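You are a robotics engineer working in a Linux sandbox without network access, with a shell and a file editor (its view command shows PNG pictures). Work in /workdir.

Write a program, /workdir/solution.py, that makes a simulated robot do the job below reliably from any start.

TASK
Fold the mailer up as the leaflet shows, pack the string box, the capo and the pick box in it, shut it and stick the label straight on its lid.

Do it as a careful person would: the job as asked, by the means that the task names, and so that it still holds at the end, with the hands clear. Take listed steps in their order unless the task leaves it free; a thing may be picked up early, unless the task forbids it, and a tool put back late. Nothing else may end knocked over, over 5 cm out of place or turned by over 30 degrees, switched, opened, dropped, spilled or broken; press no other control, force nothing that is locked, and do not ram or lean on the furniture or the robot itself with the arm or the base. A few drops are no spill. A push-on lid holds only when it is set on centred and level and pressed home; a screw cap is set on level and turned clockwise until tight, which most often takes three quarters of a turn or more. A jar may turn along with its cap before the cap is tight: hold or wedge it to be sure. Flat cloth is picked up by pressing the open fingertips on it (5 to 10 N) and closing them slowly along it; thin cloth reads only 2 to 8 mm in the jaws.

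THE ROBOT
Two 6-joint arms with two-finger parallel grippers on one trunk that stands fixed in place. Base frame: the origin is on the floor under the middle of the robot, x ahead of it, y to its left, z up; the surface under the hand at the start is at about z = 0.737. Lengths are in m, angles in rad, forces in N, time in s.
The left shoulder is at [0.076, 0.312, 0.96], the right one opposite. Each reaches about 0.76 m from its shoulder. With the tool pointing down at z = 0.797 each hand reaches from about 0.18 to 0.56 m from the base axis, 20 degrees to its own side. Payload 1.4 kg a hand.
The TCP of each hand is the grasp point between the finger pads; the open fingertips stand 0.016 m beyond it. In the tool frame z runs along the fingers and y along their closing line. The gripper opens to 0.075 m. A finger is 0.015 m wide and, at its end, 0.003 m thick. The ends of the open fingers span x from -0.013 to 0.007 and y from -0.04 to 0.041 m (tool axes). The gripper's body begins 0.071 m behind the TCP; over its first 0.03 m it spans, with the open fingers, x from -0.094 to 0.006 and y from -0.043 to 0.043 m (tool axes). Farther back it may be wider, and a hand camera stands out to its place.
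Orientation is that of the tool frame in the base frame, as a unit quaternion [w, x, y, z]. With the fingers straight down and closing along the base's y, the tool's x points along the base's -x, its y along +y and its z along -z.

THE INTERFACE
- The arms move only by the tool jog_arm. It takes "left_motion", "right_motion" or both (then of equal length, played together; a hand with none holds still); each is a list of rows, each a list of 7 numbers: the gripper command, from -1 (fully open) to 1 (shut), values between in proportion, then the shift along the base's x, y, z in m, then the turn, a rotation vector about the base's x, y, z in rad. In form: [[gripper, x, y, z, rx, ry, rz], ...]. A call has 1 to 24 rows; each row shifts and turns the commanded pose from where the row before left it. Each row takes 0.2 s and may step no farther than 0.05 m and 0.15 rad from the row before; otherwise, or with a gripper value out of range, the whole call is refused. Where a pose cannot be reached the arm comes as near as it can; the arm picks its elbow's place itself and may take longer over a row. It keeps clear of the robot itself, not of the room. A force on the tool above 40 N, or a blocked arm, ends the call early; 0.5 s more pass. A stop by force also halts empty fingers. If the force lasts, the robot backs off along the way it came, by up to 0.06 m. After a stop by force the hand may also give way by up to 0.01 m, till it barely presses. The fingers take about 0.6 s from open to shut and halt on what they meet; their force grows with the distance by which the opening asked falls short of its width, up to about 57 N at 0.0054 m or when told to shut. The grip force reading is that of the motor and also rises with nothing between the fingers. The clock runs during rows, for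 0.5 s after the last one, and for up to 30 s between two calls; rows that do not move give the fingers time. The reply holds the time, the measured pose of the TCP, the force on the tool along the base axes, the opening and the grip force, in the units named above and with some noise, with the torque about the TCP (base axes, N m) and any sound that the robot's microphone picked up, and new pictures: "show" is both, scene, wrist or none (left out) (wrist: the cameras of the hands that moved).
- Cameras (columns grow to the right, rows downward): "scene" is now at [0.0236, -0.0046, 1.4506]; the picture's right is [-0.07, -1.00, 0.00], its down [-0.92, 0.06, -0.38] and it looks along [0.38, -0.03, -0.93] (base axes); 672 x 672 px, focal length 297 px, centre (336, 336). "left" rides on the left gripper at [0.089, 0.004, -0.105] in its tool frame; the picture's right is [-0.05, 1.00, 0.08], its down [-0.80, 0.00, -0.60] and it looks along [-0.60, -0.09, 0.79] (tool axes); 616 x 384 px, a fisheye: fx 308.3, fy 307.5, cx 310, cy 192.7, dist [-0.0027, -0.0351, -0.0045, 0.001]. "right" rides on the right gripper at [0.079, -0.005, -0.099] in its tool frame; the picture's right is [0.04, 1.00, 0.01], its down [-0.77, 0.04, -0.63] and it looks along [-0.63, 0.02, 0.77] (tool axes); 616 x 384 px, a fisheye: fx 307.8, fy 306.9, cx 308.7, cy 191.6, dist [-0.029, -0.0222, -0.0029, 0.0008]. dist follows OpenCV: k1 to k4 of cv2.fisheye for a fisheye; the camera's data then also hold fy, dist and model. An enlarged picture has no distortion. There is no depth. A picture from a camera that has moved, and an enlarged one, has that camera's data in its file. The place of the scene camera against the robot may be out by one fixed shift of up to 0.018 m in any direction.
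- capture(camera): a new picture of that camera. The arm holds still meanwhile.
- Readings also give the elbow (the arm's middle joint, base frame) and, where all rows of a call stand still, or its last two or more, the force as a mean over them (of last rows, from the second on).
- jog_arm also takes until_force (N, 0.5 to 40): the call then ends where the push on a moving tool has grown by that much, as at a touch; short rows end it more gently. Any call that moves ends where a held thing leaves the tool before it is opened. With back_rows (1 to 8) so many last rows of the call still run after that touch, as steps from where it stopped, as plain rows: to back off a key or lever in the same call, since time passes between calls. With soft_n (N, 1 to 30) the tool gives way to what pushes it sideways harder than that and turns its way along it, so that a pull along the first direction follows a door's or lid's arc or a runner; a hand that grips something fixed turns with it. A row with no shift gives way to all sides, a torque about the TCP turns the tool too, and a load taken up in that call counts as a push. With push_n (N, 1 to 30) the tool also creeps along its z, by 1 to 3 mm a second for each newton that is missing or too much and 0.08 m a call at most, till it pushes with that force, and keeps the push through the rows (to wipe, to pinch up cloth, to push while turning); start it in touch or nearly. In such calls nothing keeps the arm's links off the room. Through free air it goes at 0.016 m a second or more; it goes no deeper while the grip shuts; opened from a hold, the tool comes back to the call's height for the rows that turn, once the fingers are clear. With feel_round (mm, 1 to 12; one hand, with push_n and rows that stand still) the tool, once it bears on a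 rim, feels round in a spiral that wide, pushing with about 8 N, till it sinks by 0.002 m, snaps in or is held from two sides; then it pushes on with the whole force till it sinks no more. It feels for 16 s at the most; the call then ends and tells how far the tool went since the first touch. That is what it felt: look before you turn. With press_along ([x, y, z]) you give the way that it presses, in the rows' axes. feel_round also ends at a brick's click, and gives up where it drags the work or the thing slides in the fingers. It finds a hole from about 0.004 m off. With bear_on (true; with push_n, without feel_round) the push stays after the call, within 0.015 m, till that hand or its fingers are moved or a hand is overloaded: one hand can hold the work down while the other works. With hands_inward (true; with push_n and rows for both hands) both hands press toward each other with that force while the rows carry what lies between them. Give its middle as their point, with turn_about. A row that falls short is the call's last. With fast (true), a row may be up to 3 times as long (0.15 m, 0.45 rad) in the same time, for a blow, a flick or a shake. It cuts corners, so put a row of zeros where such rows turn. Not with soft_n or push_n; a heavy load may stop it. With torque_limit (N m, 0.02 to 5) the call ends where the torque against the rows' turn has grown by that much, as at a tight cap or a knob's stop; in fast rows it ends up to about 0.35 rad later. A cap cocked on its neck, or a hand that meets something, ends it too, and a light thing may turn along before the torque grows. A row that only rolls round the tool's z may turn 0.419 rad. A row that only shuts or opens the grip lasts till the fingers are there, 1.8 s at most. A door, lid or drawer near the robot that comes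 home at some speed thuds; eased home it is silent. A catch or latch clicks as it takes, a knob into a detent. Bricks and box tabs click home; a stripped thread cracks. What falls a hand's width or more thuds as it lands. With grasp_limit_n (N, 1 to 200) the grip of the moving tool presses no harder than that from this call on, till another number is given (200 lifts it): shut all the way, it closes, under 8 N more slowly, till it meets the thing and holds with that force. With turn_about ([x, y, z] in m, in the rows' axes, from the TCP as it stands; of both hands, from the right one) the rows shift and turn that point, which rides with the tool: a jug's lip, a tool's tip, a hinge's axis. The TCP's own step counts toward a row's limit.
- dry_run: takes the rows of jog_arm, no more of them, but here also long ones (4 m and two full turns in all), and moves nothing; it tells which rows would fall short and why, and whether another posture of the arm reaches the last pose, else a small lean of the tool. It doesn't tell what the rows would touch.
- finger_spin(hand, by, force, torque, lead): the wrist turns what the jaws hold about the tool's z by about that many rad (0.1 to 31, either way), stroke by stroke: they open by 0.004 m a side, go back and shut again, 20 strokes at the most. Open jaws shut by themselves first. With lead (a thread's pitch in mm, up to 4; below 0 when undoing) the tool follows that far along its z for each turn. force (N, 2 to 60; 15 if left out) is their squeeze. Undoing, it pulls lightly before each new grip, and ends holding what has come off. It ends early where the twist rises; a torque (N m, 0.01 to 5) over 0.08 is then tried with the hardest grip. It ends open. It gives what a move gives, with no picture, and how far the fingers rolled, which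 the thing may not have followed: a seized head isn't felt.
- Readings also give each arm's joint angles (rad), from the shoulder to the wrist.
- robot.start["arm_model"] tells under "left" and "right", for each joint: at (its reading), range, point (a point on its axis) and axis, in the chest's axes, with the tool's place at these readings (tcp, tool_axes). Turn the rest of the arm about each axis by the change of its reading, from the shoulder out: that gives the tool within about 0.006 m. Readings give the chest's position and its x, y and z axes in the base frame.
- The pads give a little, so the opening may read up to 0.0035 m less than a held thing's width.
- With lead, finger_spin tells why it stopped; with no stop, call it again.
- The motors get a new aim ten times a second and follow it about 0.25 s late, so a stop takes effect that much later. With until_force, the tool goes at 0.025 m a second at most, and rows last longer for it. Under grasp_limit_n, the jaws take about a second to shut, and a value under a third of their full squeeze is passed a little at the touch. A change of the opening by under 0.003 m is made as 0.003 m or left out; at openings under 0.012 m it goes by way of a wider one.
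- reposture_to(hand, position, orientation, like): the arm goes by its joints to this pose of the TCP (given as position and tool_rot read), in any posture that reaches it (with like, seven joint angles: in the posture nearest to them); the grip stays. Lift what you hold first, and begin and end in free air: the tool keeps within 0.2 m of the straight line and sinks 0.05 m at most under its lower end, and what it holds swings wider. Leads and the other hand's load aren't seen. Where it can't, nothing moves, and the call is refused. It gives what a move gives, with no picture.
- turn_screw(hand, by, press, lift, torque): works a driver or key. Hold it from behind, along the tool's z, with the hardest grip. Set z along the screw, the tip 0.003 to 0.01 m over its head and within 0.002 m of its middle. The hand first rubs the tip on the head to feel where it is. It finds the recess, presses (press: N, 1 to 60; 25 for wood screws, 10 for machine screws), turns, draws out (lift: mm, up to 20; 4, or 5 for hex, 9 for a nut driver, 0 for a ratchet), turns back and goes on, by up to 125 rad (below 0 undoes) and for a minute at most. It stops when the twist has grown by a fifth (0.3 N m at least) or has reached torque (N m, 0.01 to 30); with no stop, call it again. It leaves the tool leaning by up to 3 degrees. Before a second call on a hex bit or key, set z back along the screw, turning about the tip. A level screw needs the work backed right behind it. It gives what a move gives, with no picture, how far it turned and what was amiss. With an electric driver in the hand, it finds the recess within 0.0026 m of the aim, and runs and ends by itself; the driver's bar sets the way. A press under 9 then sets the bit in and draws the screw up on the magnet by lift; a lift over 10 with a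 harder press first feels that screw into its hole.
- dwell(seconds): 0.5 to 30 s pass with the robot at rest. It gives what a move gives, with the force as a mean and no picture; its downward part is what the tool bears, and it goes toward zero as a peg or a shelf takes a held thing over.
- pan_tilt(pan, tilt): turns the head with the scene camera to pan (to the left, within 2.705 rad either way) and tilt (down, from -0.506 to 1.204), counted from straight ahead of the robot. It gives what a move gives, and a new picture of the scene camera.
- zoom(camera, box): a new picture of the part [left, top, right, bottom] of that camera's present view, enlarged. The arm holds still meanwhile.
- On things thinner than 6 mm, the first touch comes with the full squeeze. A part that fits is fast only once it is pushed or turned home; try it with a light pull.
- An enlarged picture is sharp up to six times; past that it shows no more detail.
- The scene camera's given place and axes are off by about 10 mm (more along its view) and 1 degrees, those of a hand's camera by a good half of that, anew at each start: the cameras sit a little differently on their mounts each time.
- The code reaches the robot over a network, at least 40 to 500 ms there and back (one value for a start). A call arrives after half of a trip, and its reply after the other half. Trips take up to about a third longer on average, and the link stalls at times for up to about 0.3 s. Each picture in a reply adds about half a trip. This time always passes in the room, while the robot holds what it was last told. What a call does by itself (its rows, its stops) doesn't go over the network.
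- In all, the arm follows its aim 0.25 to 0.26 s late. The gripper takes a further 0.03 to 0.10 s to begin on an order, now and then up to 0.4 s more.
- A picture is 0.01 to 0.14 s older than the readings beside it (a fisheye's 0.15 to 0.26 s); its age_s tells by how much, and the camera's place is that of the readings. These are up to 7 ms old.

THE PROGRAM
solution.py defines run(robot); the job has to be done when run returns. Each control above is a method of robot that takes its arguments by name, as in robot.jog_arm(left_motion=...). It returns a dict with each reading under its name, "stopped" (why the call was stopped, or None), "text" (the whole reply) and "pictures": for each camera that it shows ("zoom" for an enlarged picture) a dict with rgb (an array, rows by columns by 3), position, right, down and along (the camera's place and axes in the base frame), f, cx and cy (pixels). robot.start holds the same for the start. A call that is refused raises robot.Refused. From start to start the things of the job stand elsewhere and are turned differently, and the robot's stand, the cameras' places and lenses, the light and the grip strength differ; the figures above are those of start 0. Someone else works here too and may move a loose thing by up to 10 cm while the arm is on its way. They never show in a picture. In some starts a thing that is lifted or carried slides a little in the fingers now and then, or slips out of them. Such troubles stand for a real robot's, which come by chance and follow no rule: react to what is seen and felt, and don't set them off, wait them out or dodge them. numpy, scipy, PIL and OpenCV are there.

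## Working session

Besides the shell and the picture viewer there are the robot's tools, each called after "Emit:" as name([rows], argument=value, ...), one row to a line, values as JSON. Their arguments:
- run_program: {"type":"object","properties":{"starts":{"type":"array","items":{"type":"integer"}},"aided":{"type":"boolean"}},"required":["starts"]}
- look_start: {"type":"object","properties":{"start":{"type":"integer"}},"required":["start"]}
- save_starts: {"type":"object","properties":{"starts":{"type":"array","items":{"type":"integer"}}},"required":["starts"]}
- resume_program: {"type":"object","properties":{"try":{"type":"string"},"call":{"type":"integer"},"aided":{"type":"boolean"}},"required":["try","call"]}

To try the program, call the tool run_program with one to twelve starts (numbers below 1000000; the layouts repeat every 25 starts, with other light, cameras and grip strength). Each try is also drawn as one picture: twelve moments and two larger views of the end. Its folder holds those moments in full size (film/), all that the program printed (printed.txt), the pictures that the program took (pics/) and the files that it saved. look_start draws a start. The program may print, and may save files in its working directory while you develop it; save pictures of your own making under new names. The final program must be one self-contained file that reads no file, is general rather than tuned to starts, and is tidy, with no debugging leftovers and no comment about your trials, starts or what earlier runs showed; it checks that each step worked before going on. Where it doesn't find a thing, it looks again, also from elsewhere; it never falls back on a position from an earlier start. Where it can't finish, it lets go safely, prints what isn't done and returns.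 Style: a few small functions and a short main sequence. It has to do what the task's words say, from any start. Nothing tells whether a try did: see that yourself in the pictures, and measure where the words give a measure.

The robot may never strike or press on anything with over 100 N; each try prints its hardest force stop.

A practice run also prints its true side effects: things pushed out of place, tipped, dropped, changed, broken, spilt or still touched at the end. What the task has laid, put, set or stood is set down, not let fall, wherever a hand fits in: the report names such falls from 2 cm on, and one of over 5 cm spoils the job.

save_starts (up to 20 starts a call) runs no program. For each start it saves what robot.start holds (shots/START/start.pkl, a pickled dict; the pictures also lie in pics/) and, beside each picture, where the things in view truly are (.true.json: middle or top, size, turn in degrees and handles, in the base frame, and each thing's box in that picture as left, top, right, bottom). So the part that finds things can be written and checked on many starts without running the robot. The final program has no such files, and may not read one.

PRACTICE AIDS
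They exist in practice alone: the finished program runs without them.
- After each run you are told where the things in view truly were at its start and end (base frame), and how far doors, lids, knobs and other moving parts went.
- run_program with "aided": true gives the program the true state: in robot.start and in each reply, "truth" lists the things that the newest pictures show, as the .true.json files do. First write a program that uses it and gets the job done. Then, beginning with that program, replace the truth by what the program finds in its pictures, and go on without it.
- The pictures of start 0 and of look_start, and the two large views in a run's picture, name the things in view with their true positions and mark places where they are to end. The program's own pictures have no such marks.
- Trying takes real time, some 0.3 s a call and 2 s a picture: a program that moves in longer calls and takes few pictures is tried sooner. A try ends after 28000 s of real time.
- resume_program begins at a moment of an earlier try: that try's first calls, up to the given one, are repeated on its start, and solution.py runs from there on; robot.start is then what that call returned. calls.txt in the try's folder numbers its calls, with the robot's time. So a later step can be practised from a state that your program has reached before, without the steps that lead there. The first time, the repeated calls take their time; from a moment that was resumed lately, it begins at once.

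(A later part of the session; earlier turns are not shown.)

```bash
cd /workdir && cat src/d_world.py && cat dev/cal4.py dev/lib.py
```

```text
# ---------------------------------------------------------------- what the pictures tell

def hand_blocks(gap):
    """Corners of the convex blocks that make up a hand, from the point between the fingertips (m)."""
    def block(*slices):
        return A([(x, y, z) for z, xs, ys in slices for x in xs for y in ys]) / 1000
    g = gap * 500
    return [block((0, (-6, 7), (s * g, s * (g + 2.5))), (-20, (-21, 7), (s * g, s * (g + 6))),
                  (-72, (-80, 7), (s * g, s * (g + 26))), (-87, (-90, 7), (s * g, s * (g + 26)))) for s in (1, -1)] + [
        block((-85, (-93, 9), (-max(45, g + 28), max(45, g + 28))), (-112, (-93, 9), (-45, 45))),
        block((-112, (-75, -9), (-33, 33)), (-215, (-75, -9), (-33, 33))),
        block((-140, (-12, -10), (-7, 7)), (-152, (-12, -10), (-7, 7)), (-120, (85, 87), (-7, 7)), (-135, (95, 97), (-7, 7))),
        block((-108, (70, 112), (-22, 22)), (-152, (70, 112), (-22, 22)))]


class World:
    """A running estimate, with its covariance, of the arms' and cameras' errors and of the mailer's state."""

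    OFFSET = {"left": slice(0, 6), "right": slice(6, 12)}           # joint offsets
    PLAY = {"left": slice(12, 18), "right": slice(18, 24)}          # the joints' play in the newest picture
    MOUNT = {"left": slice(24, 30), "right": slice(30, 36), "scene": slice(36, 42)}
    BOX = slice(42, 48)                                             # x, y, z, two tilts, yaw
    FOLDS = slice(48, 48 + len(CREASES))

    def __init__(self, arms):
        self.arms = arms
        joints, mount = rad([1, 0.8, 0.8, 1.5, 1.5, 2.5]), [0.005] * 3 + [0.008] * 3
        spread = np.r_[joints, joints, np.zeros(12), mount, mount, [0.012] * 3, [0.015] * 3, np.zeros(6 + len(CREASES))]
        self.x, self.P = np.zeros(len(spread)), np.diag(spread ** 2 + 1e-12)

    def reset(self, index, value, spread):
        self.x[index] = value
        self.P[index, :] = self.P[:, index] = 0
        k = np.arange(len(self.x))[index]
        self.P[k, k] = np.square(spread) + 1e-12

    def loosen(self, shift=0.004, turn=2.0):
        """Allow for the mailer having slid on the table."""
        k = self.BOX.start + A([0, 1, 5])
        self.P[k, k] += A([shift, shift, rad(turn)]) ** 2

    def expect(self, spread, **degrees):
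        for name, angle in degrees.items():
            self.reset(self.FOLDS.start + CREASES.index(name), rad(angle), rad(spread))

    def angle(self, name):
        return np.degrees(self.x[self.FOLDS][CREASES.index(name)])

    def box(self, x=None):
        b = (self.x if x is None else x)[self.BOX]
        return rot([0, 0, b[5]]) @ rot([b[3], b[4], 0]), b[:3]

    def panels(self, x=None):
        return fold((self.x if x is None else x)[self.FOLDS], *self.box(x))

    def true_pose(self, hand, q, p, R, x=None, bend=None):
        """Where something that rides on a hand truly is, given where the readings put it."""
        x = self.x if x is None else x
        arm = self.arms[hand]
        p0, R0 = arm.forward(q)[:2]
        p1, R1 = arm.forward(q + x[self.OFFSET[hand]] + x[self.PLAY[hand]] + (arm.sag(q) if bend is None else bend))[:2]
        return p1 + R1 @ R0.T @ (p - p0), R1 @ R0.T @ R

    def aim(self, view, x=None):
        """Put a picture's camera where it truly was."""
        x = self.x if x is None else x
        p, R = view.told
        if view.name in HANDS:
            p, R = self.true_pose(view.name, view.q[view.name], p, R, x, view.bend)
        mount = x[self.MOUNT[view.name]]
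        view.p, view.R = p + R @ mount[:3], R @ rot(mount[3:])
        return view

    def update(self, measure, active, weigh):
        """One step of an iterated Kalman filter; self.prior holds the belief before the measurement."""
        x0, P0 = self.prior
        miss = measure(self.x)
        J = np.zeros((len(miss), len(x0)))
        for k in active:
            J[:, k] = (measure(self.x + 1e-5 * (np.arange(len(x0)) == k)) - miss) / 1e-5
        step = np.zeros(len(x0))
        for _ in range(5):
            Jw = J.T * weigh(miss + J @ step)
            P = np.linalg.solve(np.eye(len(x0)) + P0 @ Jw @ J, P0)
            step = x0 - self.x - P @ Jw @ (miss + J @ (x0 - self.x))
        self.x, self.P = self.x + step, (P + P.T) / 2
        return miss + J @ step

    def free(self, *slices):
        """The numbers in these parts of the state that are not known exactly."""
        k = np.concatenate([np.arange(len(self.x))[s] for s in slices])
        return k[np.diag(self.prior[1])[k] > 1e-10]

    def edges(self, x=None):
        """Points, directions and outward normals of the edge samples, and their panels' normals."""
        moves = list(self.panels(x).values())
        R, t = A([m[0] for m in moves])[EDGE_PANEL], A([m[1] for m in moves])[EDGE_PANEL]
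        way = np.einsum("nij,nj->ni", R, EDGE_WAY)
        return np.einsum("nij,nj->ni", R, EDGE_POINT) + t, way, np.cross(way, R[:, :, 2]), R[:, :, 2]

    def card_along(self, origin, X):
        """For the rays from origin through X: how far along (X is at 1) they first meet a panel, and which."""
        best, which = np.full(len(X), np.inf), np.full(len(X), -1)
        for k, (name, (R, t)) in enumerate(self.panels().items()):
            o, d = (origin - t) @ R, (X - origin) @ R
            s = (CARD / 2000 - o[2]) / np.where(np.abs(d[:, 2]) < 1e-9, 1e-9, d[:, 2])
            hit, poly = (o[:2] + s[:, None] * d[:, :2]) * 1000, A(PANELS[name][3], float)
            a, b = poly[None], np.roll(poly, -1, 0)[None]
            u, v = hit[:, :1], hit[:, 1:]
            crossed = ((a[..., 1] > v) != (b[..., 1] > v)) & (
                u < a[..., 0] + (v - a[..., 1]) * (b[..., 0] - a[..., 0]) / (b[..., 1] - a[..., 1] + 1e-9))
            nearer = (crossed.sum(1) % 2 == 1) & (s > 0) & (s < best)
            best[nearer], which[nearer] = s[nearer], k
        return best, which

    def hand_mask(self, view):
        """The pixels of a picture that the hands and wrists may cover."""
        mask = np.zeros(view.rgb.shape[:2], np.uint8)
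        for hand in HANDS:
            p, R, points, _ = self.arms[hand].forward(view.q[hand] + self.x[self.OFFSET[hand]])
            blocks = [p + b @ R.T for b in hand_blocks(view.gap[hand])[:3 if hand == view.name else None]]
            if hand != view.name:
                cube = A([(x, y, z) for x in (-1, 1) for y in (-1, 1) for z in (-1, 1)]) * 0.036
                blocks += [np.r_[points[j] + cube, points[j + 1] + cube] for j in (2, 3, 4)]
            for b in blocks:
                if (((b - view.p) @ view.R[:, 2]) > 0.005).all():
                    uv = np.clip(view.project(b), -5000, 5000)
                    cv2.fillConvexPoly(mask, cv2.convexHull(uv.astype(np.int32)), 1)
        return cv2.dilate(mask, np.ones((7, 7), np.uint8))

    def outline_in(self, view):
        """The mailer's edges in a picture: pixel, outward normal, height on the cut face, visibility, backdrop."""
        X, way, out, normal = self.edges()
        uv = self.aim(view).project(X)
        along = unit(view.project(X + way * 1e-3) - uv + 1e-9)
        n = np.c_[along[:, 1], -along[:, 0]]
        n *= np.sign(((view.project(X + out * 1e-3) - uv) * n).sum(1) + 1e-9)[:, None]
        sight = unit(view.p - X)
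        facing = (normal * sight).sum(1)
        lift = np.where((out * sight).sum(1) > 0, 0, np.sign(facing) * CARD / 2000)
        reach = np.linalg.norm(view.p - X, axis=1)
        hidden = (1 - self.card_along(view.p, X - out * 1e-3)[0]) * reach > 0.004
        behind = self.card_along(view.p, view.p + view.ray(uv + n * 0.003 * view.f[0] / reach[:, None]))[1]
        visible = view.sees(uv) & ~hidden & (np.abs(facing) > 0.12) & (sample(self.hand_mask(view), uv) == 0)
        return view.project(X + normal * lift[:, None]), n, lift, visible, behind

    def see(self, view, reaches=(10, 6, 4, 2.5, 2), least=0.55):
        """Fit the mailer's outline to a picture; gives the share of its visible edge that was found."""
        own = [self.MOUNT[view.name]]
        if view.name in HANDS:
            self.reset(self.PLAY[view.name], 0, rad([0.15, 0.08, 0.08, 0.2, 0.15, 0.3]))
            own += [self.OFFSET[view.name], self.PLAY[view.name]]
        self.prior = self.x.copy(), self.P.copy()
        active, brown = self.free(*own, self.BOX, self.FOLDS), brownness(view.rgb)
        if view.shift is not None:
            self.x[own[0]][3:] += view.shift
        for reach in reaches:
            uv, n, lift, visible, behind = self.outline_in(view)
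            visible &= ~EDGE_CREASE & (behind < 0)
            s = np.arange(-reach, reach + 0.1, 0.25)
            inner, outer = (sample(brown, uv[:, None] + n[:, None] * (s + side)[:, None]) for side in (-1, 1))
            best = (inner - outer).argmax(1)
            found = visible & ((inner - outer).max(1) > 0.1) & (best > 0) & (best < len(s) - 1)
            target = uv + n * (s[best] - 0.2)[:, None]

            def measure(x):
                X, _, _, normal = self.edges(x)
                return ((self.aim(view, x).project(X + normal * lift[:, None]) - target) * n).sum(1)[found]
            miss = self.update(measure, active, lambda r: 0.5 / (1 + (r / (reach / 3)) ** 2) ** 2)
        found[found] = np.abs(miss) < 1.3
        view.marks = uv, visible, found
        share = found.sum() / max(visible.sum(), 40)
        if share < least:
            self.x, self.P = self.prior
        self.aim(view)
        return share

    def search_turn(self, view):
        """The turn of a camera that best lays the mailer's outline on the picture."""
        uv, n, _, visible, behind = self.outline_in(view)
        use = visible & ~EDGE_CREASE & (behind < 0)
        brown, d = cv2.GaussianBlur(brownness(view.rgb), (0, 0), 2), view.ray(uv[use])
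        shifts = np.stack(np.meshgrid(*[np.arange(-42, 43, 3)] * 2), -1).reshape(-1, 1, 2)
        options = []
        for roll in rad(np.arange(-6, 7, 2)):
            at = view.project(view.p + d @ rot(view.R[:, 2] * roll)) + shifts
            score = np.clip(sample(brown, at - n[use] * 4) - sample(brown, at + n[use] * 4), -0.1, 0.35).mean(1)
            du, dv = shifts[score.argmax(), 0] / view.f
            options.append((score.max(), dv, -du, -roll))
        return A(max(options)[1:])

    def see_fingertips(self, views):
        """Tie a hand's camera to its open fingertips, from those pictures that show them against the card."""
        view = views[-1]
        p, R = view.tool
        tips = A([p + R @ [0.0065, s * (view.gap[view.name] / 2 + 0.002), 0] for s in (-1, 1)])

        def predict(x):
            mount = x[self.MOUNT[view.name]]
            view.p, view.R = view.told[0] + view.told[1] @ mount[:3], view.told[1] @ rot(mount[3:])
            return view.project(tips)
        found = []
        for uv in predict(self.x):
            window = uv + A([(du, dv) for du in (-22, 0, 22) for dv in (-22, 0, 22)])
            clear = [v for v in views if (self.card_along(self.aim(v).p, v.p + v.ray(window))[1] >= 0).all()]
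            found.append(np.median([find_fingertip(v.rgb, uv) for v in clear], axis=0) if clear else [np.nan] * 2)
        found = A(found)
        use = ~np.isnan(found)
        self.prior = self.x.copy(), self.P.copy()
        self.update(lambda x: (predict(x) - found)[use], self.free(self.MOUNT[view.name]), lambda r: 2 / (1 + (r / 8) ** 2))
        return use.all()


def find_fingertip(rgb, uv):
    """The top of the dark finger near uv, seen against card."""
    u, v = np.round(uv).astype(int) - 22
    crop = rgb[v:v + 52, u:u + 44].astype(np.float32)
    red = cv2.resize(cv2.GaussianBlur(crop[..., 0] * 1.5 - crop[..., 2], (0, 0), 0.6), None, fx=4, fy=4, interpolation=cv2.INTER_CUBIC)
    dark = red < (np.percentile(red[-40:], 10) + np.median(red[:40])) / 2
    _, labels, stats, _ = cv2.connectedComponentsWithStats(dark.astype(np.uint8))
    rows, cols = np.nonzero(labels == 1 + stats[1:, cv2.CC_STAT_AREA].argmax())
    return A([u + (cols[rows < rows.min() + 5].mean() + 0.5) / 4 - 0.5, v + rows.min() / 4 - 0.5])


class View(Camera):
    """A picture together with the robot's readings at that moment."""

    def __init__(self, picture, name, readings, arms):
        super().__init__(picture)
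        self.name, self.told, self.shift = name, (self.p, self.R), None
        self.q = {h: A(readings[h + "_joint angles"])[JOINTS] for h in HANDS}
        self.gap = {h: readings[h + "_finger_gap"] for h in HANDS}
        if name in HANDS:
            self.tool, self.bend = read_pose(readings, name), arms[name].sag(self.q[name])


def read_pose(readings, hand):
    R = Rotation.from_quat(np.roll(readings[hand + "_tool_rot"], -1)).as_matrix()
    return A(readings[hand + "_position"]) + R @ TIP, R

exec(open('/workdir/dev/lib.py').read())
for d in sys.argv[1:]:
    log=pickle.load(open(d+'/log.pkl','rb')); st=log[0][2]; m=[t for t in st['truth'] if t['name']=='mailer'][0]
    arms={h:Arm(st,h) for h in HANDS}; w=World(arms)
    w.reset(w.BOX,[*m['centre'][:2],m['centre'][2]-.0014,0,0,rad(m['yaw'])],[.01,.01,.01,0,0,.03])
    v=View(loadpic(d+'/pics/003_zoom.png'),'scene',log[2][2],arms); v.shift=w.search_turn(v); print(w.see(v),w.x[w.MOUNT['scene']]*1000)
    reads=[r for n,k,r in log if k.get('show')=='wrist']
    fs=[f for f in sorted(glob.glob(d+'/pics/*.png')) if ('left' in f or 'right' in f) and '000_' not in f]; t=time.time()
    for h in HANDS:
        L=[(f,r) for f,r in zip(fs,reads) if h in f]; vs=[View(loadpic(f),h,r,arms) for f,r in L]; E=[]
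        for i,v in enumerate(vs):
            if not any(e[0]>.55 for e in E): v.shift=w.search_turn(v)
            w.x[w.PLAY[h]]=0; p0=w.true_pose(h,v.q[h],*v.tool)[0]; R0,c0=w.box(); p0=(p0-c0)@R0
            s=w.see(v,(16,10,6,4,2.5,2) if sum(e[0]>.55 for e in E)<4 else (6,4,2.5,2)); R0,c0=w.box(); E.append(np.r_[s,((w.true_pose(h,v.q[h],*v.tool)[0]-c0)@R0-p0)*1000])
        E=A(E); print(h,E[:,0].min(),np.linalg.norm(E[:,1:],axis=1),E[6:,1:].std(0))
        print(' dq',np.degrees(w.x[w.OFFSET[h]]),'mount',w.x[w.MOUNT[h]]*1000,np.sqrt(np.diag(w.P))[w.MOUNT[h]]*1000)
        v=vs[14]; mt=w.x[w.MOUNT[h]]; v.p,v.R=v.told[0]+v.told[1]@mt[:3],v.told[1]@rot(mt[3:]); p,R=v.tool
        for s in(-1,1):
            uv=find_fingertip([v.rgb],v.project(p+R@[.0065,s*.0385,0])); dd=v.ray(uv)@R; o=(v.p-p)@R; print('  tip at z=0:',(o-dd*o[2]/dd[2])*1000,v.gap[h])
        print(w.see_fingertips([v]),w.x[w.MOUNT[h]]*1000)
    print(time.time()-t,w.x[w.BOX]*1000,np.degrees(w.x[w.BOX][5]),m['centre']); pickle.dump((w.x,w.P),open(d+'/cal.pkl','wb'))
import glob,json,pickle,sys,os,time
for f in sorted(glob.glob('/workdir/src/[a-d]_*.py')): exec(open(f).read())
from PIL import Image
np.set_printoptions(suppress=True,precision=2,linewidth=170)
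def loadpic(f):
    p=json.load(open(f[:-4]+'.json')); p['rgb']=A(Image.open(f).convert('RGB')); return p
def draw(view):
    im=view.rgb.copy(); uv,vis,good=view.marks
    for q,g in zip(uv[vis],good[vis]): cv2.circle(im,(int(round(q[0])),int(round(q[1]))),1,(0,255,0) if g else (255,0,0),-1)
    return im
```

```bash
cd /workdir && cat dev/base.py dev/mock.py dev/e3.py m.py
```

```text
import numpy as np, pickle, json, time
from scipy.spatial.transform import Rotation as Rot
np.set_printoptions(suppress=True,precision=4,linewidth=160)
A=np.array
def unit(v): v=A(v,float); return v/np.linalg.norm(v)
def rotv(v):
    t=np.linalg.norm(v)
    if t<1e-12: return np.eye(3)
    x,y,z=v/t if isinstance(v,np.ndarray) else A(v)/t
    K=A([[0,-z,y],[z,0,-x],[-y,x,0]]); return np.eye(3)+np.sin(t)*K+(1-np.cos(t))*K@K
def quat(q): return Rot.from_quat([q[1],q[2],q[3],q[0]]).as_matrix()
def logr(R): return Rot.from_matrix(R).as_rotvec()
def frame(z,y=None,x=None):
    z=unit(z)
    if y is not None:
        y=A(y,float); y=unit(y-z*(y@z)); x=np.cross(y,z)
    else:
        x=A(x,float); x=unit(x-z*(x@z)); y=np.cross(z,x)
    return np.stack([x,y,z],1)
DOWN=frame([0,0,-1],[0,1,0])
J=[0,1,3,4,5,6]
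class Kin:
    def __init__(s,start,h):
        m=start['arm_model'][h]; c=A(start['chest position'])
        s.at=A(m['at'])[J]; s.lim=A(m['range'])[J]; s.pt=A(m['point'])[J]+c; s.ax=A([unit(a) for a in A(m['axis'])[J]])
        s.p=A(m['tcp'])+c; s.R=Rot.from_matrix(A(m['tool_axes']).T).as_matrix()
    def fk(s,q):
        R=np.eye(3); t=np.zeros(3); P=[];X=[]
        for i in range(6):
            P.append(R@s.pt[i]+t); X.append(R@s.ax[i])
            r=rotv(s.ax[i]*(q[i]-s.at[i])); t=t+R@(s.pt[i]-r@s.pt[i]); R=R@r
        return R@s.p+t,R@s.R,A(P),A(X)
    def ik(s,p,R,q,margin=0.03):
        q=A(q,float)
        for it in range(40):
            p1,R1,P,X=s.fk(q); e=np.r_[p-p1,.2*logr(R@R1.T)]
            if np.linalg.norm(e)<1e-4: break
            Jm=np.r_[np.cross(X,p1-P).T,.2*X.T]
            dq=np.linalg.solve(Jm.T@Jm+1e-4*np.eye(6),Jm.T@e)
            q=np.clip(q+dq*min(1,.4/np.abs(dq).max()),s.lim[:,0]+margin,s.lim[:,1]-margin)
        return q,np.linalg.norm(e)
TIP=A([-.003,0,.016])
class Bot:
    """poses are of the fingertips' middle"""
    def __init__(s,robot):
        s.robot=robot; s.r=robot.start; s.cmd={h:s.pose(h) for h in('left','right')}
        s.g={h:1-2*min(s.r[h+'_finger_gap'],.075)/.075 for h in s.cmd}; s.log=[('start',{},s.r)]
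        s.kin={h:Kin(s.r,h) for h in s.cmd} if 'arm_model' in s.r else None
    def pose(s,h): R=quat(s.r[h+'_tool_rot']); return A(s.r[h+'_position'])+R@TIP,R
    def q(s,h): return A(s.r[h+'_joint angles'])[J]
    def call(s,name,**k):
        r=getattr(s.robot,name)(**k); s.log.append((name,k,r)); s.r={**s.r,**r}; return s.r
    def go(s,left=None,right=None,step=0.03,turn=0.12,hold=0,**k):
        way={h:w for h,w in(('left',left),('right',right)) if w is not None}
        n=max(len(w) for w in way.values()); rows={h:[] for h in way}
        for i in range(n):
            seg={}
            for h,w in way.items():
                p,R,g=w[min(i,len(w)-1)]; p0,R0=s.cmd[h]
                p=p0 if p is None else A(p,float); R=R0 if R is None else R
                if g is not None: s.g[h]=g
                seg[h]=(p0,R0,p-p0,logr(R@R0.T)); s.cmd[h]=(p,R)
            m=max(1,*[int(np.ceil(max(np.linalg.norm(d)/step,np.linalg.norm(w)/turn)-1e-6)) for _,_,d,w in seg.values()])
            for h,(p0,R0,d,w) in seg.items():
                for j in range(m):
                    dd=d/m-(rotv(w*(j+1)/m)-rotv(w*j/m))@R0@TIP
                    rows[h].append([float(s.g[h]),*map(float,dd),*map(float,w/m)])
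        for h in rows: rows[h]+=[[float(s.g[h]),0,0,0,0,0,0]]*hold
        N=len(next(iter(rows.values())))
        for i in range(0,N,24):
            s.call('jog_arm',**{h+'_motion':rows[h][i:i+24] for h in rows},**k)
            extra=[l for l in s.r['text'].split('\n') if l and not l.startswith(('t:','left_','right_','chest','head','truth','left joints','right joints'))]
            if s.r['stopped'] or extra: print('  !',len(s.log)-1,s.r['stopped'],extra)
            if s.r['stopped'] or any('out of reach' in e for e in extra):
                for h in rows:
                    if s.r['stopped'] or any(e.startswith(h) for e in extra): s.cmd[h]=s.pose(h)
                break
        return s.r
    def err(s,h):
        p,R=s.pose(h); return np.round((p-s.cmd[h][0])*1000,1),np.round(np.degrees(logr(R@s.cmd[h][1].T)),1)
    def show(s,h,tag=''):
        print(len(s.log)-1,tag,h[0],np.round(s.pose(h)[0]*1000,1),'err',*s.err(h),'F',s.r[h+'_wrist_force'],'gap',s.r[h+'_finger_gap'])
    def look(s,c,w=.2):
        if not hasattr(s,'cam'): s.cam=s.call('capture',camera='scene')['pictures']['scene']
        P=s.cam; d=A(c)-P['position']; u=P['cx']+P['f']*(d@P['right'])/(d@P['along']); v=P['cy']+P['f']*(d@P['down'])/(d@P['along'])
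        w=P['f']*w/(d@P['along'])
        return s.call('zoom',camera='scene',box=[int(u-w),int(v-w),int(u-w)+int(2*w),int(v-w)+int(2*w)])
    def things(s):
        t=s.r.get('truth',[]); t=t['things'] if isinstance(t,dict) else t
        return {x['name']:x for x in t}
    def angles(s):
        T=s.things()
        print('   ',len(s.log)-1,T['mailer']['centre'] if 'mailer' in T else '',T['mailer']['yaw'] if 'mailer' in T else '','tilt',T['mailer']['tilt'] if 'mailer' in T else '',{n[7:]:t['now'] for n,t in T.items() if n.startswith('mailer') and 'now' in t})
    def save(s):
        pickle.dump([(n,k,{a:b for a,b in r.items() if a not in('pictures',)}) for n,k,r in s.log],open('log.pkl','wb'))
"""kinematic stand-in for the robot: catches crashes and out-of-reach rows"""
import sys,pickle,json,runpy,os,numpy as np
sys.path.insert(0,'/workdir/dev')
from base import *
class Refused(Exception): pass
class Mock:
    Refused=Refused
    def __init__(s,n):
        s.start=pickle.load(open(f'/workdir/shots/{n}/start.pkl','rb'))
        T={}
        for c in['scene','left','right']:
            for t in json.load(open(f'/workdir/shots/{n}/pics/000_{c}.true.json'))['things']: T[t['name']]=t
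        s.start['truth']=list(T.values()); s.r=dict(s.start); s.k={h:Kin(s.start,h) for h in('left','right')}; s.n=0; s.t=0
        s.c={h:(A(s.r[h+'_position']),quat(s.r[h+'_tool_rot'])) for h in s.k}
    def reply(s,text=''):
        s.n+=1; r=dict(s.r); r['text']=text; r['stopped']=None; r['t']=s.t; r['pictures']=dict(s.start['pictures'],zoom=s.start['pictures']['scene']); return r
    def jog_arm(s,left_motion=None,right_motion=None,**k):
        text=[]
        for h,rows in(('left',left_motion),('right',right_motion)):
            if rows is None: continue
            assert 1<=len(rows)<=24
            p,R=s.c[h]; q=A(s.r[h+'_joint angles'])[J]; bad=None
            for i,row in enumerate(rows):
                row=A(row); assert abs(row[0])<=1 and np.linalg.norm(row[1:4])<=.05 and np.linalg.norm(row[4:])<=.15,row
                p=p+row[1:4]; R=rotv(row[4:])@R; q,e=s.k[h].ik(p,R,q,.02)
                if e>1e-3:
                    bad=bad or f'{h} hand out of reach row {i} q {np.round(q,2)} e {e:.3f}'; p,R=s.k[h].fk(q)[:2]
            if bad: text.append(bad)
            s.c[h]=(p,R); qq=np.zeros(7); qq[J]=q; s.r[h+'_joint angles']=list(qq); s.r[h+'_position']=list(p); x=Rot.from_matrix(R).as_quat(); s.r[h+'_tool_rot']=[x[3],*x[:3]]
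            s.r[h+'_finger_gap']=.075*(1-rows[-1][0])/2
        s.t+=.2*len(left_motion or right_motion)+.5
        return s.reply('\n'.join(text))
    def __getattr__(s,n): return lambda **k:s.reply()
if __name__=='__main__':
    os.makedirs('/tmp/mock',exist_ok=True); os.chdir('/tmp/mock')
    m=Mock(int(sys.argv[1])); runpy.run_path('/workdir/solution.py')['run'](m); print('mock calls',m.n,'t',m.t)
def run(robot):
    b=Bot(robot); m=b.things()['mailer']; a=np.radians(m['yaw']); M=rotv([0,0,a]); C=A(m['centre'])-[0,0,.0015]
    park={'left':([.22,.45,.98],DOWN,1),'right':([.22,-.42,.98],DOWN,1)}
    b.go(left=[park['left']],right=[park['right']])
    b.call('pan_tilt',pan=0,tilt=1.15); b.cam=b.r['pictures']['scene']
    b.look(C+M@[0,.08,0],.28)
    rng=np.random.default_rng(1)
    for h,sg in(('left',1),('right',-1)):
        k=0
        while k<18:
            p=C+[rng.uniform(-.1,.12),sg*rng.uniform(-.03,.14),rng.uniform(.07,.15)]
            t=rng.uniform(0,.75); az=rng.uniform(-np.pi,np.pi)
            if np.sin(az)*sg>.2 or np.cos(az)<-.6: continue
            R=rotv(A([np.sin(az),-np.cos(az),0])*t)@rotv(A([0,0,rng.uniform(-1.7,1.7)-sg*.5]))@DOWN
            p0,R0=b.cmd[h]; q=b.q(h); ok=True
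            for s in np.linspace(0,1,9)[1:]:
                Rs=rotv(logr(R@R0.T)*s)@R0; q,e=b.kin[h].ik(p0+(p-p0)*s-Rs@TIP,Rs,q,.1); ok&=e<1e-3
                if (Rs@[.1,0,-.12])[2]+(p0+(p-p0)*s)[2]<C[2]+.1: ok=False
            if not ok: continue
            b.go(**{h:[(p,R,1 if k<14 else [-1,-.5,0,.5][k-14])]},hold=2,show='wrist'); k+=1
            if k%3==0: b.look(p,.1)
        b.go(**{h:[park[h]]})
    b.save()
import sys,glob,os,re
from PIL import Image,ImageDraw
# usage: m.py RUN(or 'last') width cols pattern...   (pattern: glob on pic names, or index range a-b)
def rundir(x):
    if x=='last': return sorted(glob.glob('runs/*'),key=os.path.getmtime)[-1]
    return sorted(glob.glob('runs/'+x+'*'))[-1] if not os.path.isdir('runs/'+x) else 'runs/'+x
if __name__=='__main__':
    d=rundir(sys.argv[1]); w=int(sys.argv[2]); cols=int(sys.argv[3]); fs=[]
    for p in sys.argv[4:]:
        if '/' in p: fs+=sorted(glob.glob(d+'/'+p))
        elif re.match(r'^\d+-\d+(:\w+)?$',p):
            r,*k=p.split(':'); a,b=map(int,r.split('-')); fs+=[f for f in sorted(glob.glob(d+'/pics/*'+(k[0] if k else '')+'.png')) if a<=int(os.path.basename(f).split('_')[0])<=b]
        else: fs+=sorted(glob.glob(d+'/pics/'+p+'*.png'))
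    ims=[Image.open(f).convert('RGB') for f in fs]
    ims=[i.resize((w,int(i.height*w/i.width)),Image.LANCZOS) for i in ims]
    rows=[ims[i:i+cols] for i in range(0,len(ims),cols)]
    H=sum(max(i.height for i in r) for r in rows); M=Image.new('RGB',(w*min(cols,len(ims)),H)); y=0;k=0
    for r in rows:
        for j,i in enumerate(r):
            ImageDraw.Draw(i).text((3,3),os.path.basename(fs[k])[:-4],fill=(255,255,0)); M.paste(i,(j*w,y));k+=1
        y+=max(i.height for i in r)
    M.save('/tmp/a.png'); print(d,len(fs),M.size)
```

```bash
cd /workdir && sed -i 's/find_fingertip(\[v.rgb\],/find_fingertip(v.rgb,/' dev/cal4.py && python3 dev/cal4.py runs/010_start7 runs/010_start12; ls runs
```

```text
0.8328267477203647 [-3.9   3.21 10.68 -2.04  0.45 -1.43]
left 0.7166666666666667 [12.97  6.31  1.25  5.97  1.08  0.72  0.93  0.8   0.8   0.63  0.49  0.75  0.32  0.46  0.78  0.56  1.38  0.95] [0.54 0.43 0.32]
 dq [-0.18 -1.1  -0.18  0.91  0.68 -1.87] mount [-2.49  3.51  9.37  6.9   0.44  3.03] [0.97 0.52 0.62 1.17 4.75 6.2 ]
  tip at z=0: [  6.15 -39.22   0.  ] 0.0746
  tip at z=0: [16.47 47.32  0.  ] 0.0746
False [-2.56  3.33  9.45  6.93  0.27  3.07]
right 0.704 [7.08 1.05 0.44 1.65 1.63 1.5  1.33 0.82 1.19 1.2  1.14 0.78 0.64 1.03 1.02 0.83 1.06 0.56] [0.69 0.64 0.22]
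 dq [-0.22 -0.75 -0.23  0.79 -0.64  2.79] mount [ 1.99  3.07 -3.32 -0.47 -3.82 -0.92] [1.05 0.49 0.52 1.31 4.37 6.43]
  tip at z=0: [  5.65 -39.29   0.  ] 0.075
  tip at z=0: [ 4.82 40.27  0.  ] 0.075
True [ 1.1   2.29 -3.    0.43 -0.46 -6.51]
4.3475189208984375 [  340.82    13.63   737.98     0.       0.   -1538.12] -88.12777987359931 [0.344, 0.01, 0.736]
0.9148936170212766 [ -8.41  -1.11   0.12   2.09  15.11 -14.64]
left 0.0989010989010989 [ 0.   12.23  8.67  1.66  0.52  3.06  1.01  1.64  0.88  0.63  0.44  0.63  0.69  0.65  0.83  0.15  0.82  1.26] [0.61 0.52 0.36]
 dq [ 0.73 -0.93 -0.1  -1.13  2.39 -3.69] mount [-4.86 -5.38 -5.27  3.91  1.42  5.83] [1.05 0.49 0.62 1.15 4.82 6.13]
  tip at z=0: [  7.32 -38.83   0.  ] 0.0745
  tip at z=0: [ 7.02 38.89 -0.  ] 0.0745
True [-5.01 -4.9  -5.74  3.87  2.42  4.75]
right 0.9391891891891891 [6.86 4.79 1.23 2.85 0.54 0.7  1.81 2.4  1.56 0.29 0.66 1.49 2.04 0.33 0.89 1.93 1.54 1.28] [0.96 0.4  0.94]
 dq [-0.74 -0.63 -0.42  0.6  -0.03  1.9 ] mount [ 0.1  -0.82 -0.82 -2.15 -6.18 -3.92] [0.98 0.52 0.51 1.19 5.09 5.95]
  tip at z=0: [  6.37 -39.69   0.  ] 0.0749
  tip at z=0: [20.36 44.    0.  ] 0.0749
False [ 0.32 -0.86 -0.77 -2.17 -7.05 -2.69]
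4.595747709274292 [  393.01    34.55   734.43     0.       0.   -1225.56] -70.21966858821283 [0.392, 0.035, 0.734]
002_start1
004_start0
005_start0
006_start1
006_start10
006_start11
006_start12
006_start2
006_start3
006_start4
006_start5
006_start6
006_start7
006_start8
006_start9
007_start7
008_start7
009_start12
009_start17
009_start7
010_start12
010_start7
```

Emit:
look_start(start=7)

```text
t: 0.0
left_position: [0.254, 0.5949, 0.9521]
left_tool_rot: [-0.001, -0.001, 1.0, 0.005]
left_wrist_force: [-0.1, 0.5, 0.0]
left_wrist_torque: [-0.01, 0.03, 0.01]
left_finger_gap: 0.075
left_finger_force: 0.1
left_joint angles: [-0.888, 0.41, 0.0, 1.44, 1.285, 1.58, -0.887]
left_elbow: [0.1391, 0.3971, 1.2022]
right_position: [0.2712, -0.0247, 0.9511]
right_tool_rot: [-0.002, -0.001, 1.0, 0.002]
right_wrist_force: [0.5, 0.2, -0.3]
right_wrist_torque: [-0.05, 0.02, 0.0]
right_finger_gap: 0.075
right_finger_force: 0.1
right_joint angles: [0.822, 0.403, 0.0, 1.454, 1.285, 1.567, 0.82]
right_elbow: [0.1441, -0.21, 1.203]
chest position: [0.0, -0.0001, 0.9601]
chest axes: [[1.0, -0.0003, 0.0], [0.0003, 1.0, 0.0], [0.0, 0.0, 1.0]]
head pan, tilt: [0.056, 1.201]
pictures: runs/011_start7/pics/000_scene.png, runs/011_start7/pics/000_right.png, runs/011_start7/pics/000_left.png
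```

View /workdir/runs/011_start7/pics/000_scene.png

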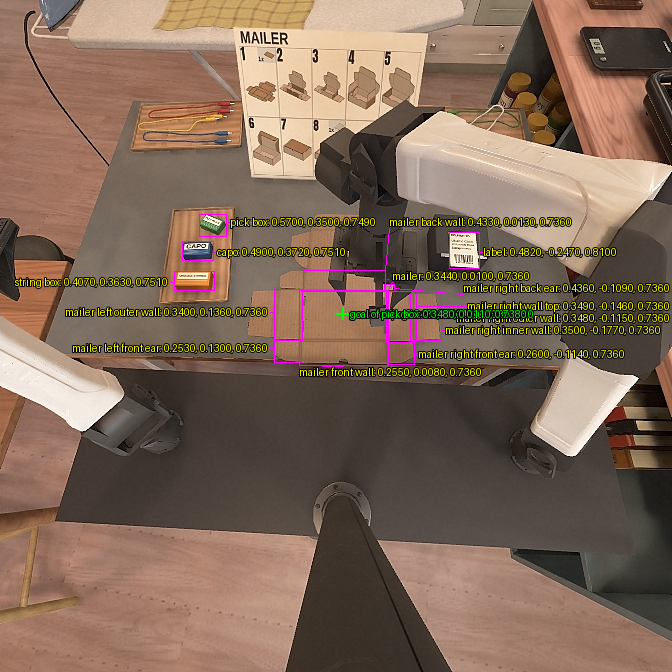

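```bash
cd /workdir && python3 m.py 010_start7 1000 1 003; ls runs/006_start7/pics runs/005_start0/pics runs/004_start0/pics; python3 - <<'E'
import json
for t in json.load(open('/workdir/shots/7/pics/000_scene.true.json'))['things']: print({k:v for k,v in t.items() if k not in('box',)})
E
```

```text
runs/010_start7 1 (1000, 1000)
runs/004_start0/pics:
000_left.json
000_left.png
000_right.json
000_right.png
000_scene.json
000_scene.png
002_scene.json
002_scene.png
003_zoom.json
003_zoom.png
004_zoom.json
004_zoom.png
005_zoom.json
005_zoom.png
006_zoom.json
006_zoom.png
007_zoom.json
007_zoom.png
008_zoom.json
008_zoom.png
009_zoom.json
009_zoom.png
010_zoom.json
010_zoom.png

runs/005_start0/pics:
000_left.json
000_left.png
000_right.json
000_right.png
000_scene.json
000_scene.png
002_scene.json
002_scene.png
003_zoom.json
003_zoom.png
004_zoom.json
004_zoom.png
005_zoom.json
005_zoom.png
006_zoom.json
006_zoom.png
007_zoom.json
007_zoom.png
008_zoom.json
008_zoom.png
009_zoom.json
009_zoom.png
010_zoom.json
010_zoom.png
011_right.json
011_right.png
012_zoom.json
012_zoom.png

runs/006_start7/pics:
000_left.json
000_left.png
000_right.json
000_right.png
000_scene.json
000_scene.png
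002_scene.json
002_scene.png
003_zoom.json
003_zoom.png
004_zoom.json
004_zoom.png
{'name': 'mailer', 'centre': [0.344, 0.01, 0.736], 'size': [0.196, 0.123, 0.003], 'yaw': -88.0, 'tilt': 0, 'foot_top_z': [0.735, 0.738]}
{'name': 'string box', 'centre': [0.407, 0.363, 0.751], 'size': [0.08, 0.039, 0.021], 'yaw': -87.0, 'tilt': 0, 'foot_top_z': [0.74, 0.762]}
{'name': 'mailer inside', 'top': [0.348, 0.011, 0.738], 'size': [0.152, 0.096], 'yaw': -88.0}
{'name': 'capo', 'centre': [0.49, 0.372, 0.751], 'size': [0.065, 0.037, 0.021], 'yaw': -84.0, 'tilt': 0, 'foot_top_z': [0.74, 0.761]}
{'name': 'pick box', 'centre': [0.57, 0.35, 0.749], 'size': [0.052, 0.036, 0.019], 'yaw': -112.0, 'tilt': 0, 'foot_top_z': [0.74, 0.759]}
{'name': 'label', 'centre': [0.482, -0.247, 0.81], 'size': [0.06, 0.09, 0.0], 'yaw': -91.0, 'tilt': 0, 'foot_top_z': [0.809, 0.811]}
{'name': 'mailer front wall', 'centre': [0.255, 0.008, 0.736], 'moves': 'turns', 'axis': [-0.03, 1.0, 0.0], 'pivot': [0.283, 0.008, 0.736], 'now': 0.0, 'shut_open': [90.0, 0.0]}
{'name': 'mailer right front ear', 'centre': [0.26, -0.114, 0.736], 'handles': [[0.265, -0.137, 0.736]], 'moves': 'turns', 'axis': [-1.0, -0.03, 0.0], 'pivot': [0.258, -0.087, 0.736], 'now': -0.0, 'shut_open': [90.0, 0.0]}
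{'name': 'mailer right outer wall', 'centre': [0.348, -0.115, 0.736], 'moves': 'turns', 'axis': [-1.0, -0.03, 0.0], 'pivot': [0.347, -0.088, 0.736], 'now': 0.0, 'shut_open': [90.0, 0.0]}
{'name': 'mailer right wall top', 'centre': [0.349, -0.146, 0.736], 'moves': 'turns', 'axis': [-1.0, -0.03, 0.0], 'pivot': [0.349, -0.143, 0.736], 'now': 0.0, 'shut_open': [90.0, 0.0]}
{'name': 'mailer left front ear', 'centre': [0.253, 0.13, 0.736], 'handles': [[0.256, 0.152, 0.736]], 'moves': 'turns', 'axis': [1.0, 0.03, 0.0], 'pivot': [0.251, 0.102, 0.736], 'now': -0.0, 'shut_open': [90.0, 0.0]}
{'name': 'mailer back wall', 'centre': [0.433, 0.013, 0.736], 'moves': 'turns', 'axis': [0.03, -1.0, 0.0], 'pivot': [0.406, 0.012, 0.736], 'now': -0.0, 'shut_open': [90.0, 0.0]}
{'name': 'mailer right inner wall', 'centre': [0.35, -0.177, 0.736], 'handles': [[0.351, -0.196, 0.736]], 'moves': 'turns', 'axis': [-1.0, -0.03, 0.0], 'pivot': [0.349, -0.15, 0.736], 'now': 0.0, 'shut_open': [90.0, 0.0]}
{'name': 'mailer left outer wall', 'centre': [0.34, 0.136, 0.736], 'moves': 'turns', 'axis': [1.0, 0.03, 0.0], 'pivot': [0.341, 0.109, 0.736], 'now': 0.0, 'shut_open': [90.0, 0.0]}
{'name': 'mailer right back ear', 'centre': [0.436, -0.109, 0.736], 'handles': [[0.433, -0.131, 0.736]], 'moves': 'turns', 'axis': [-1.0, -0.03, 0.0], 'pivot': [0.437, -0.081, 0.736], 'now': 0.0, 'shut_open': [90.0, 0.0]}
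{'name': 'black player clock key', 'centre': [0.213, 0.826, 0.782], 'handles': [[0.213, 0.826, 0.788]], 'moves': 'slides', 'axis': [0.0, 0.0, -1.0], 'now': -0.0, 'shut_open': [0.0, 0.003]}
```

View /tmp/a.png

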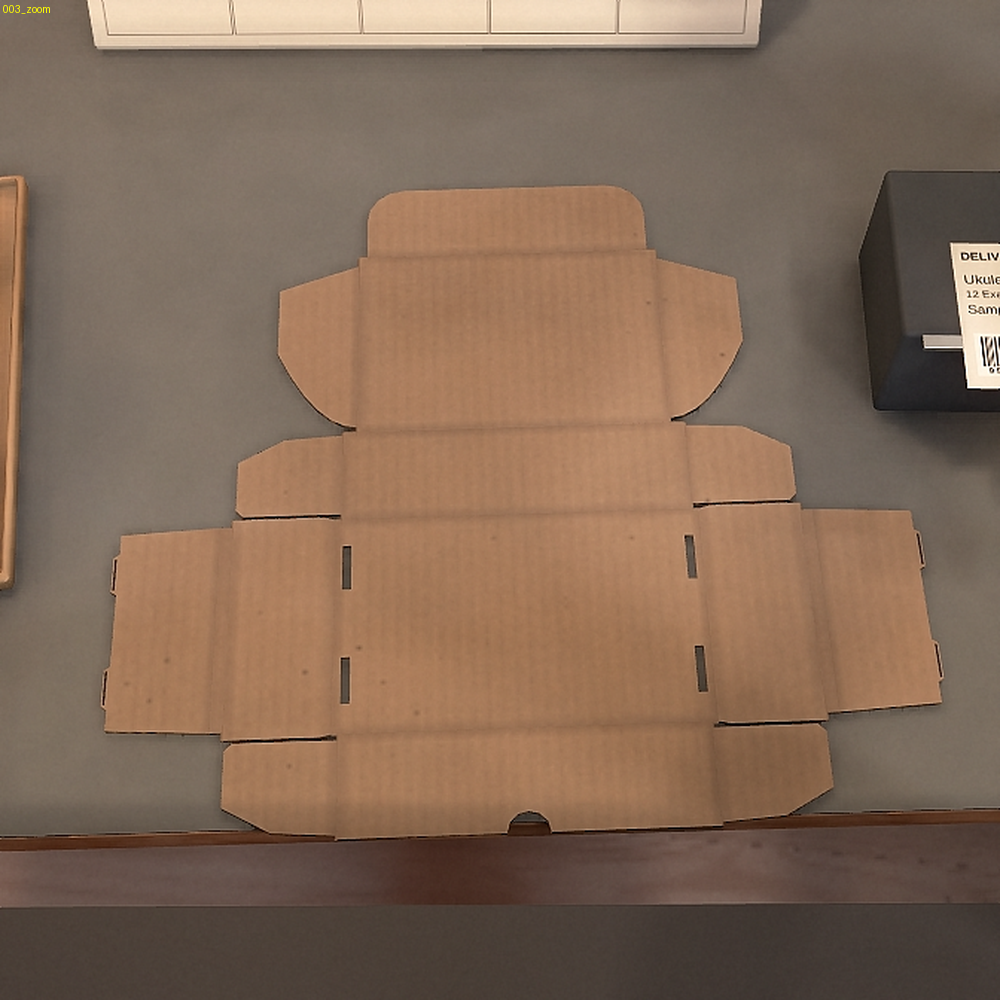

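```bash
cd /workdir && python3 m.py 005_start0 500 3 3-12:zoom
```

```text
runs/005_start0 9 (1500, 1500)
```

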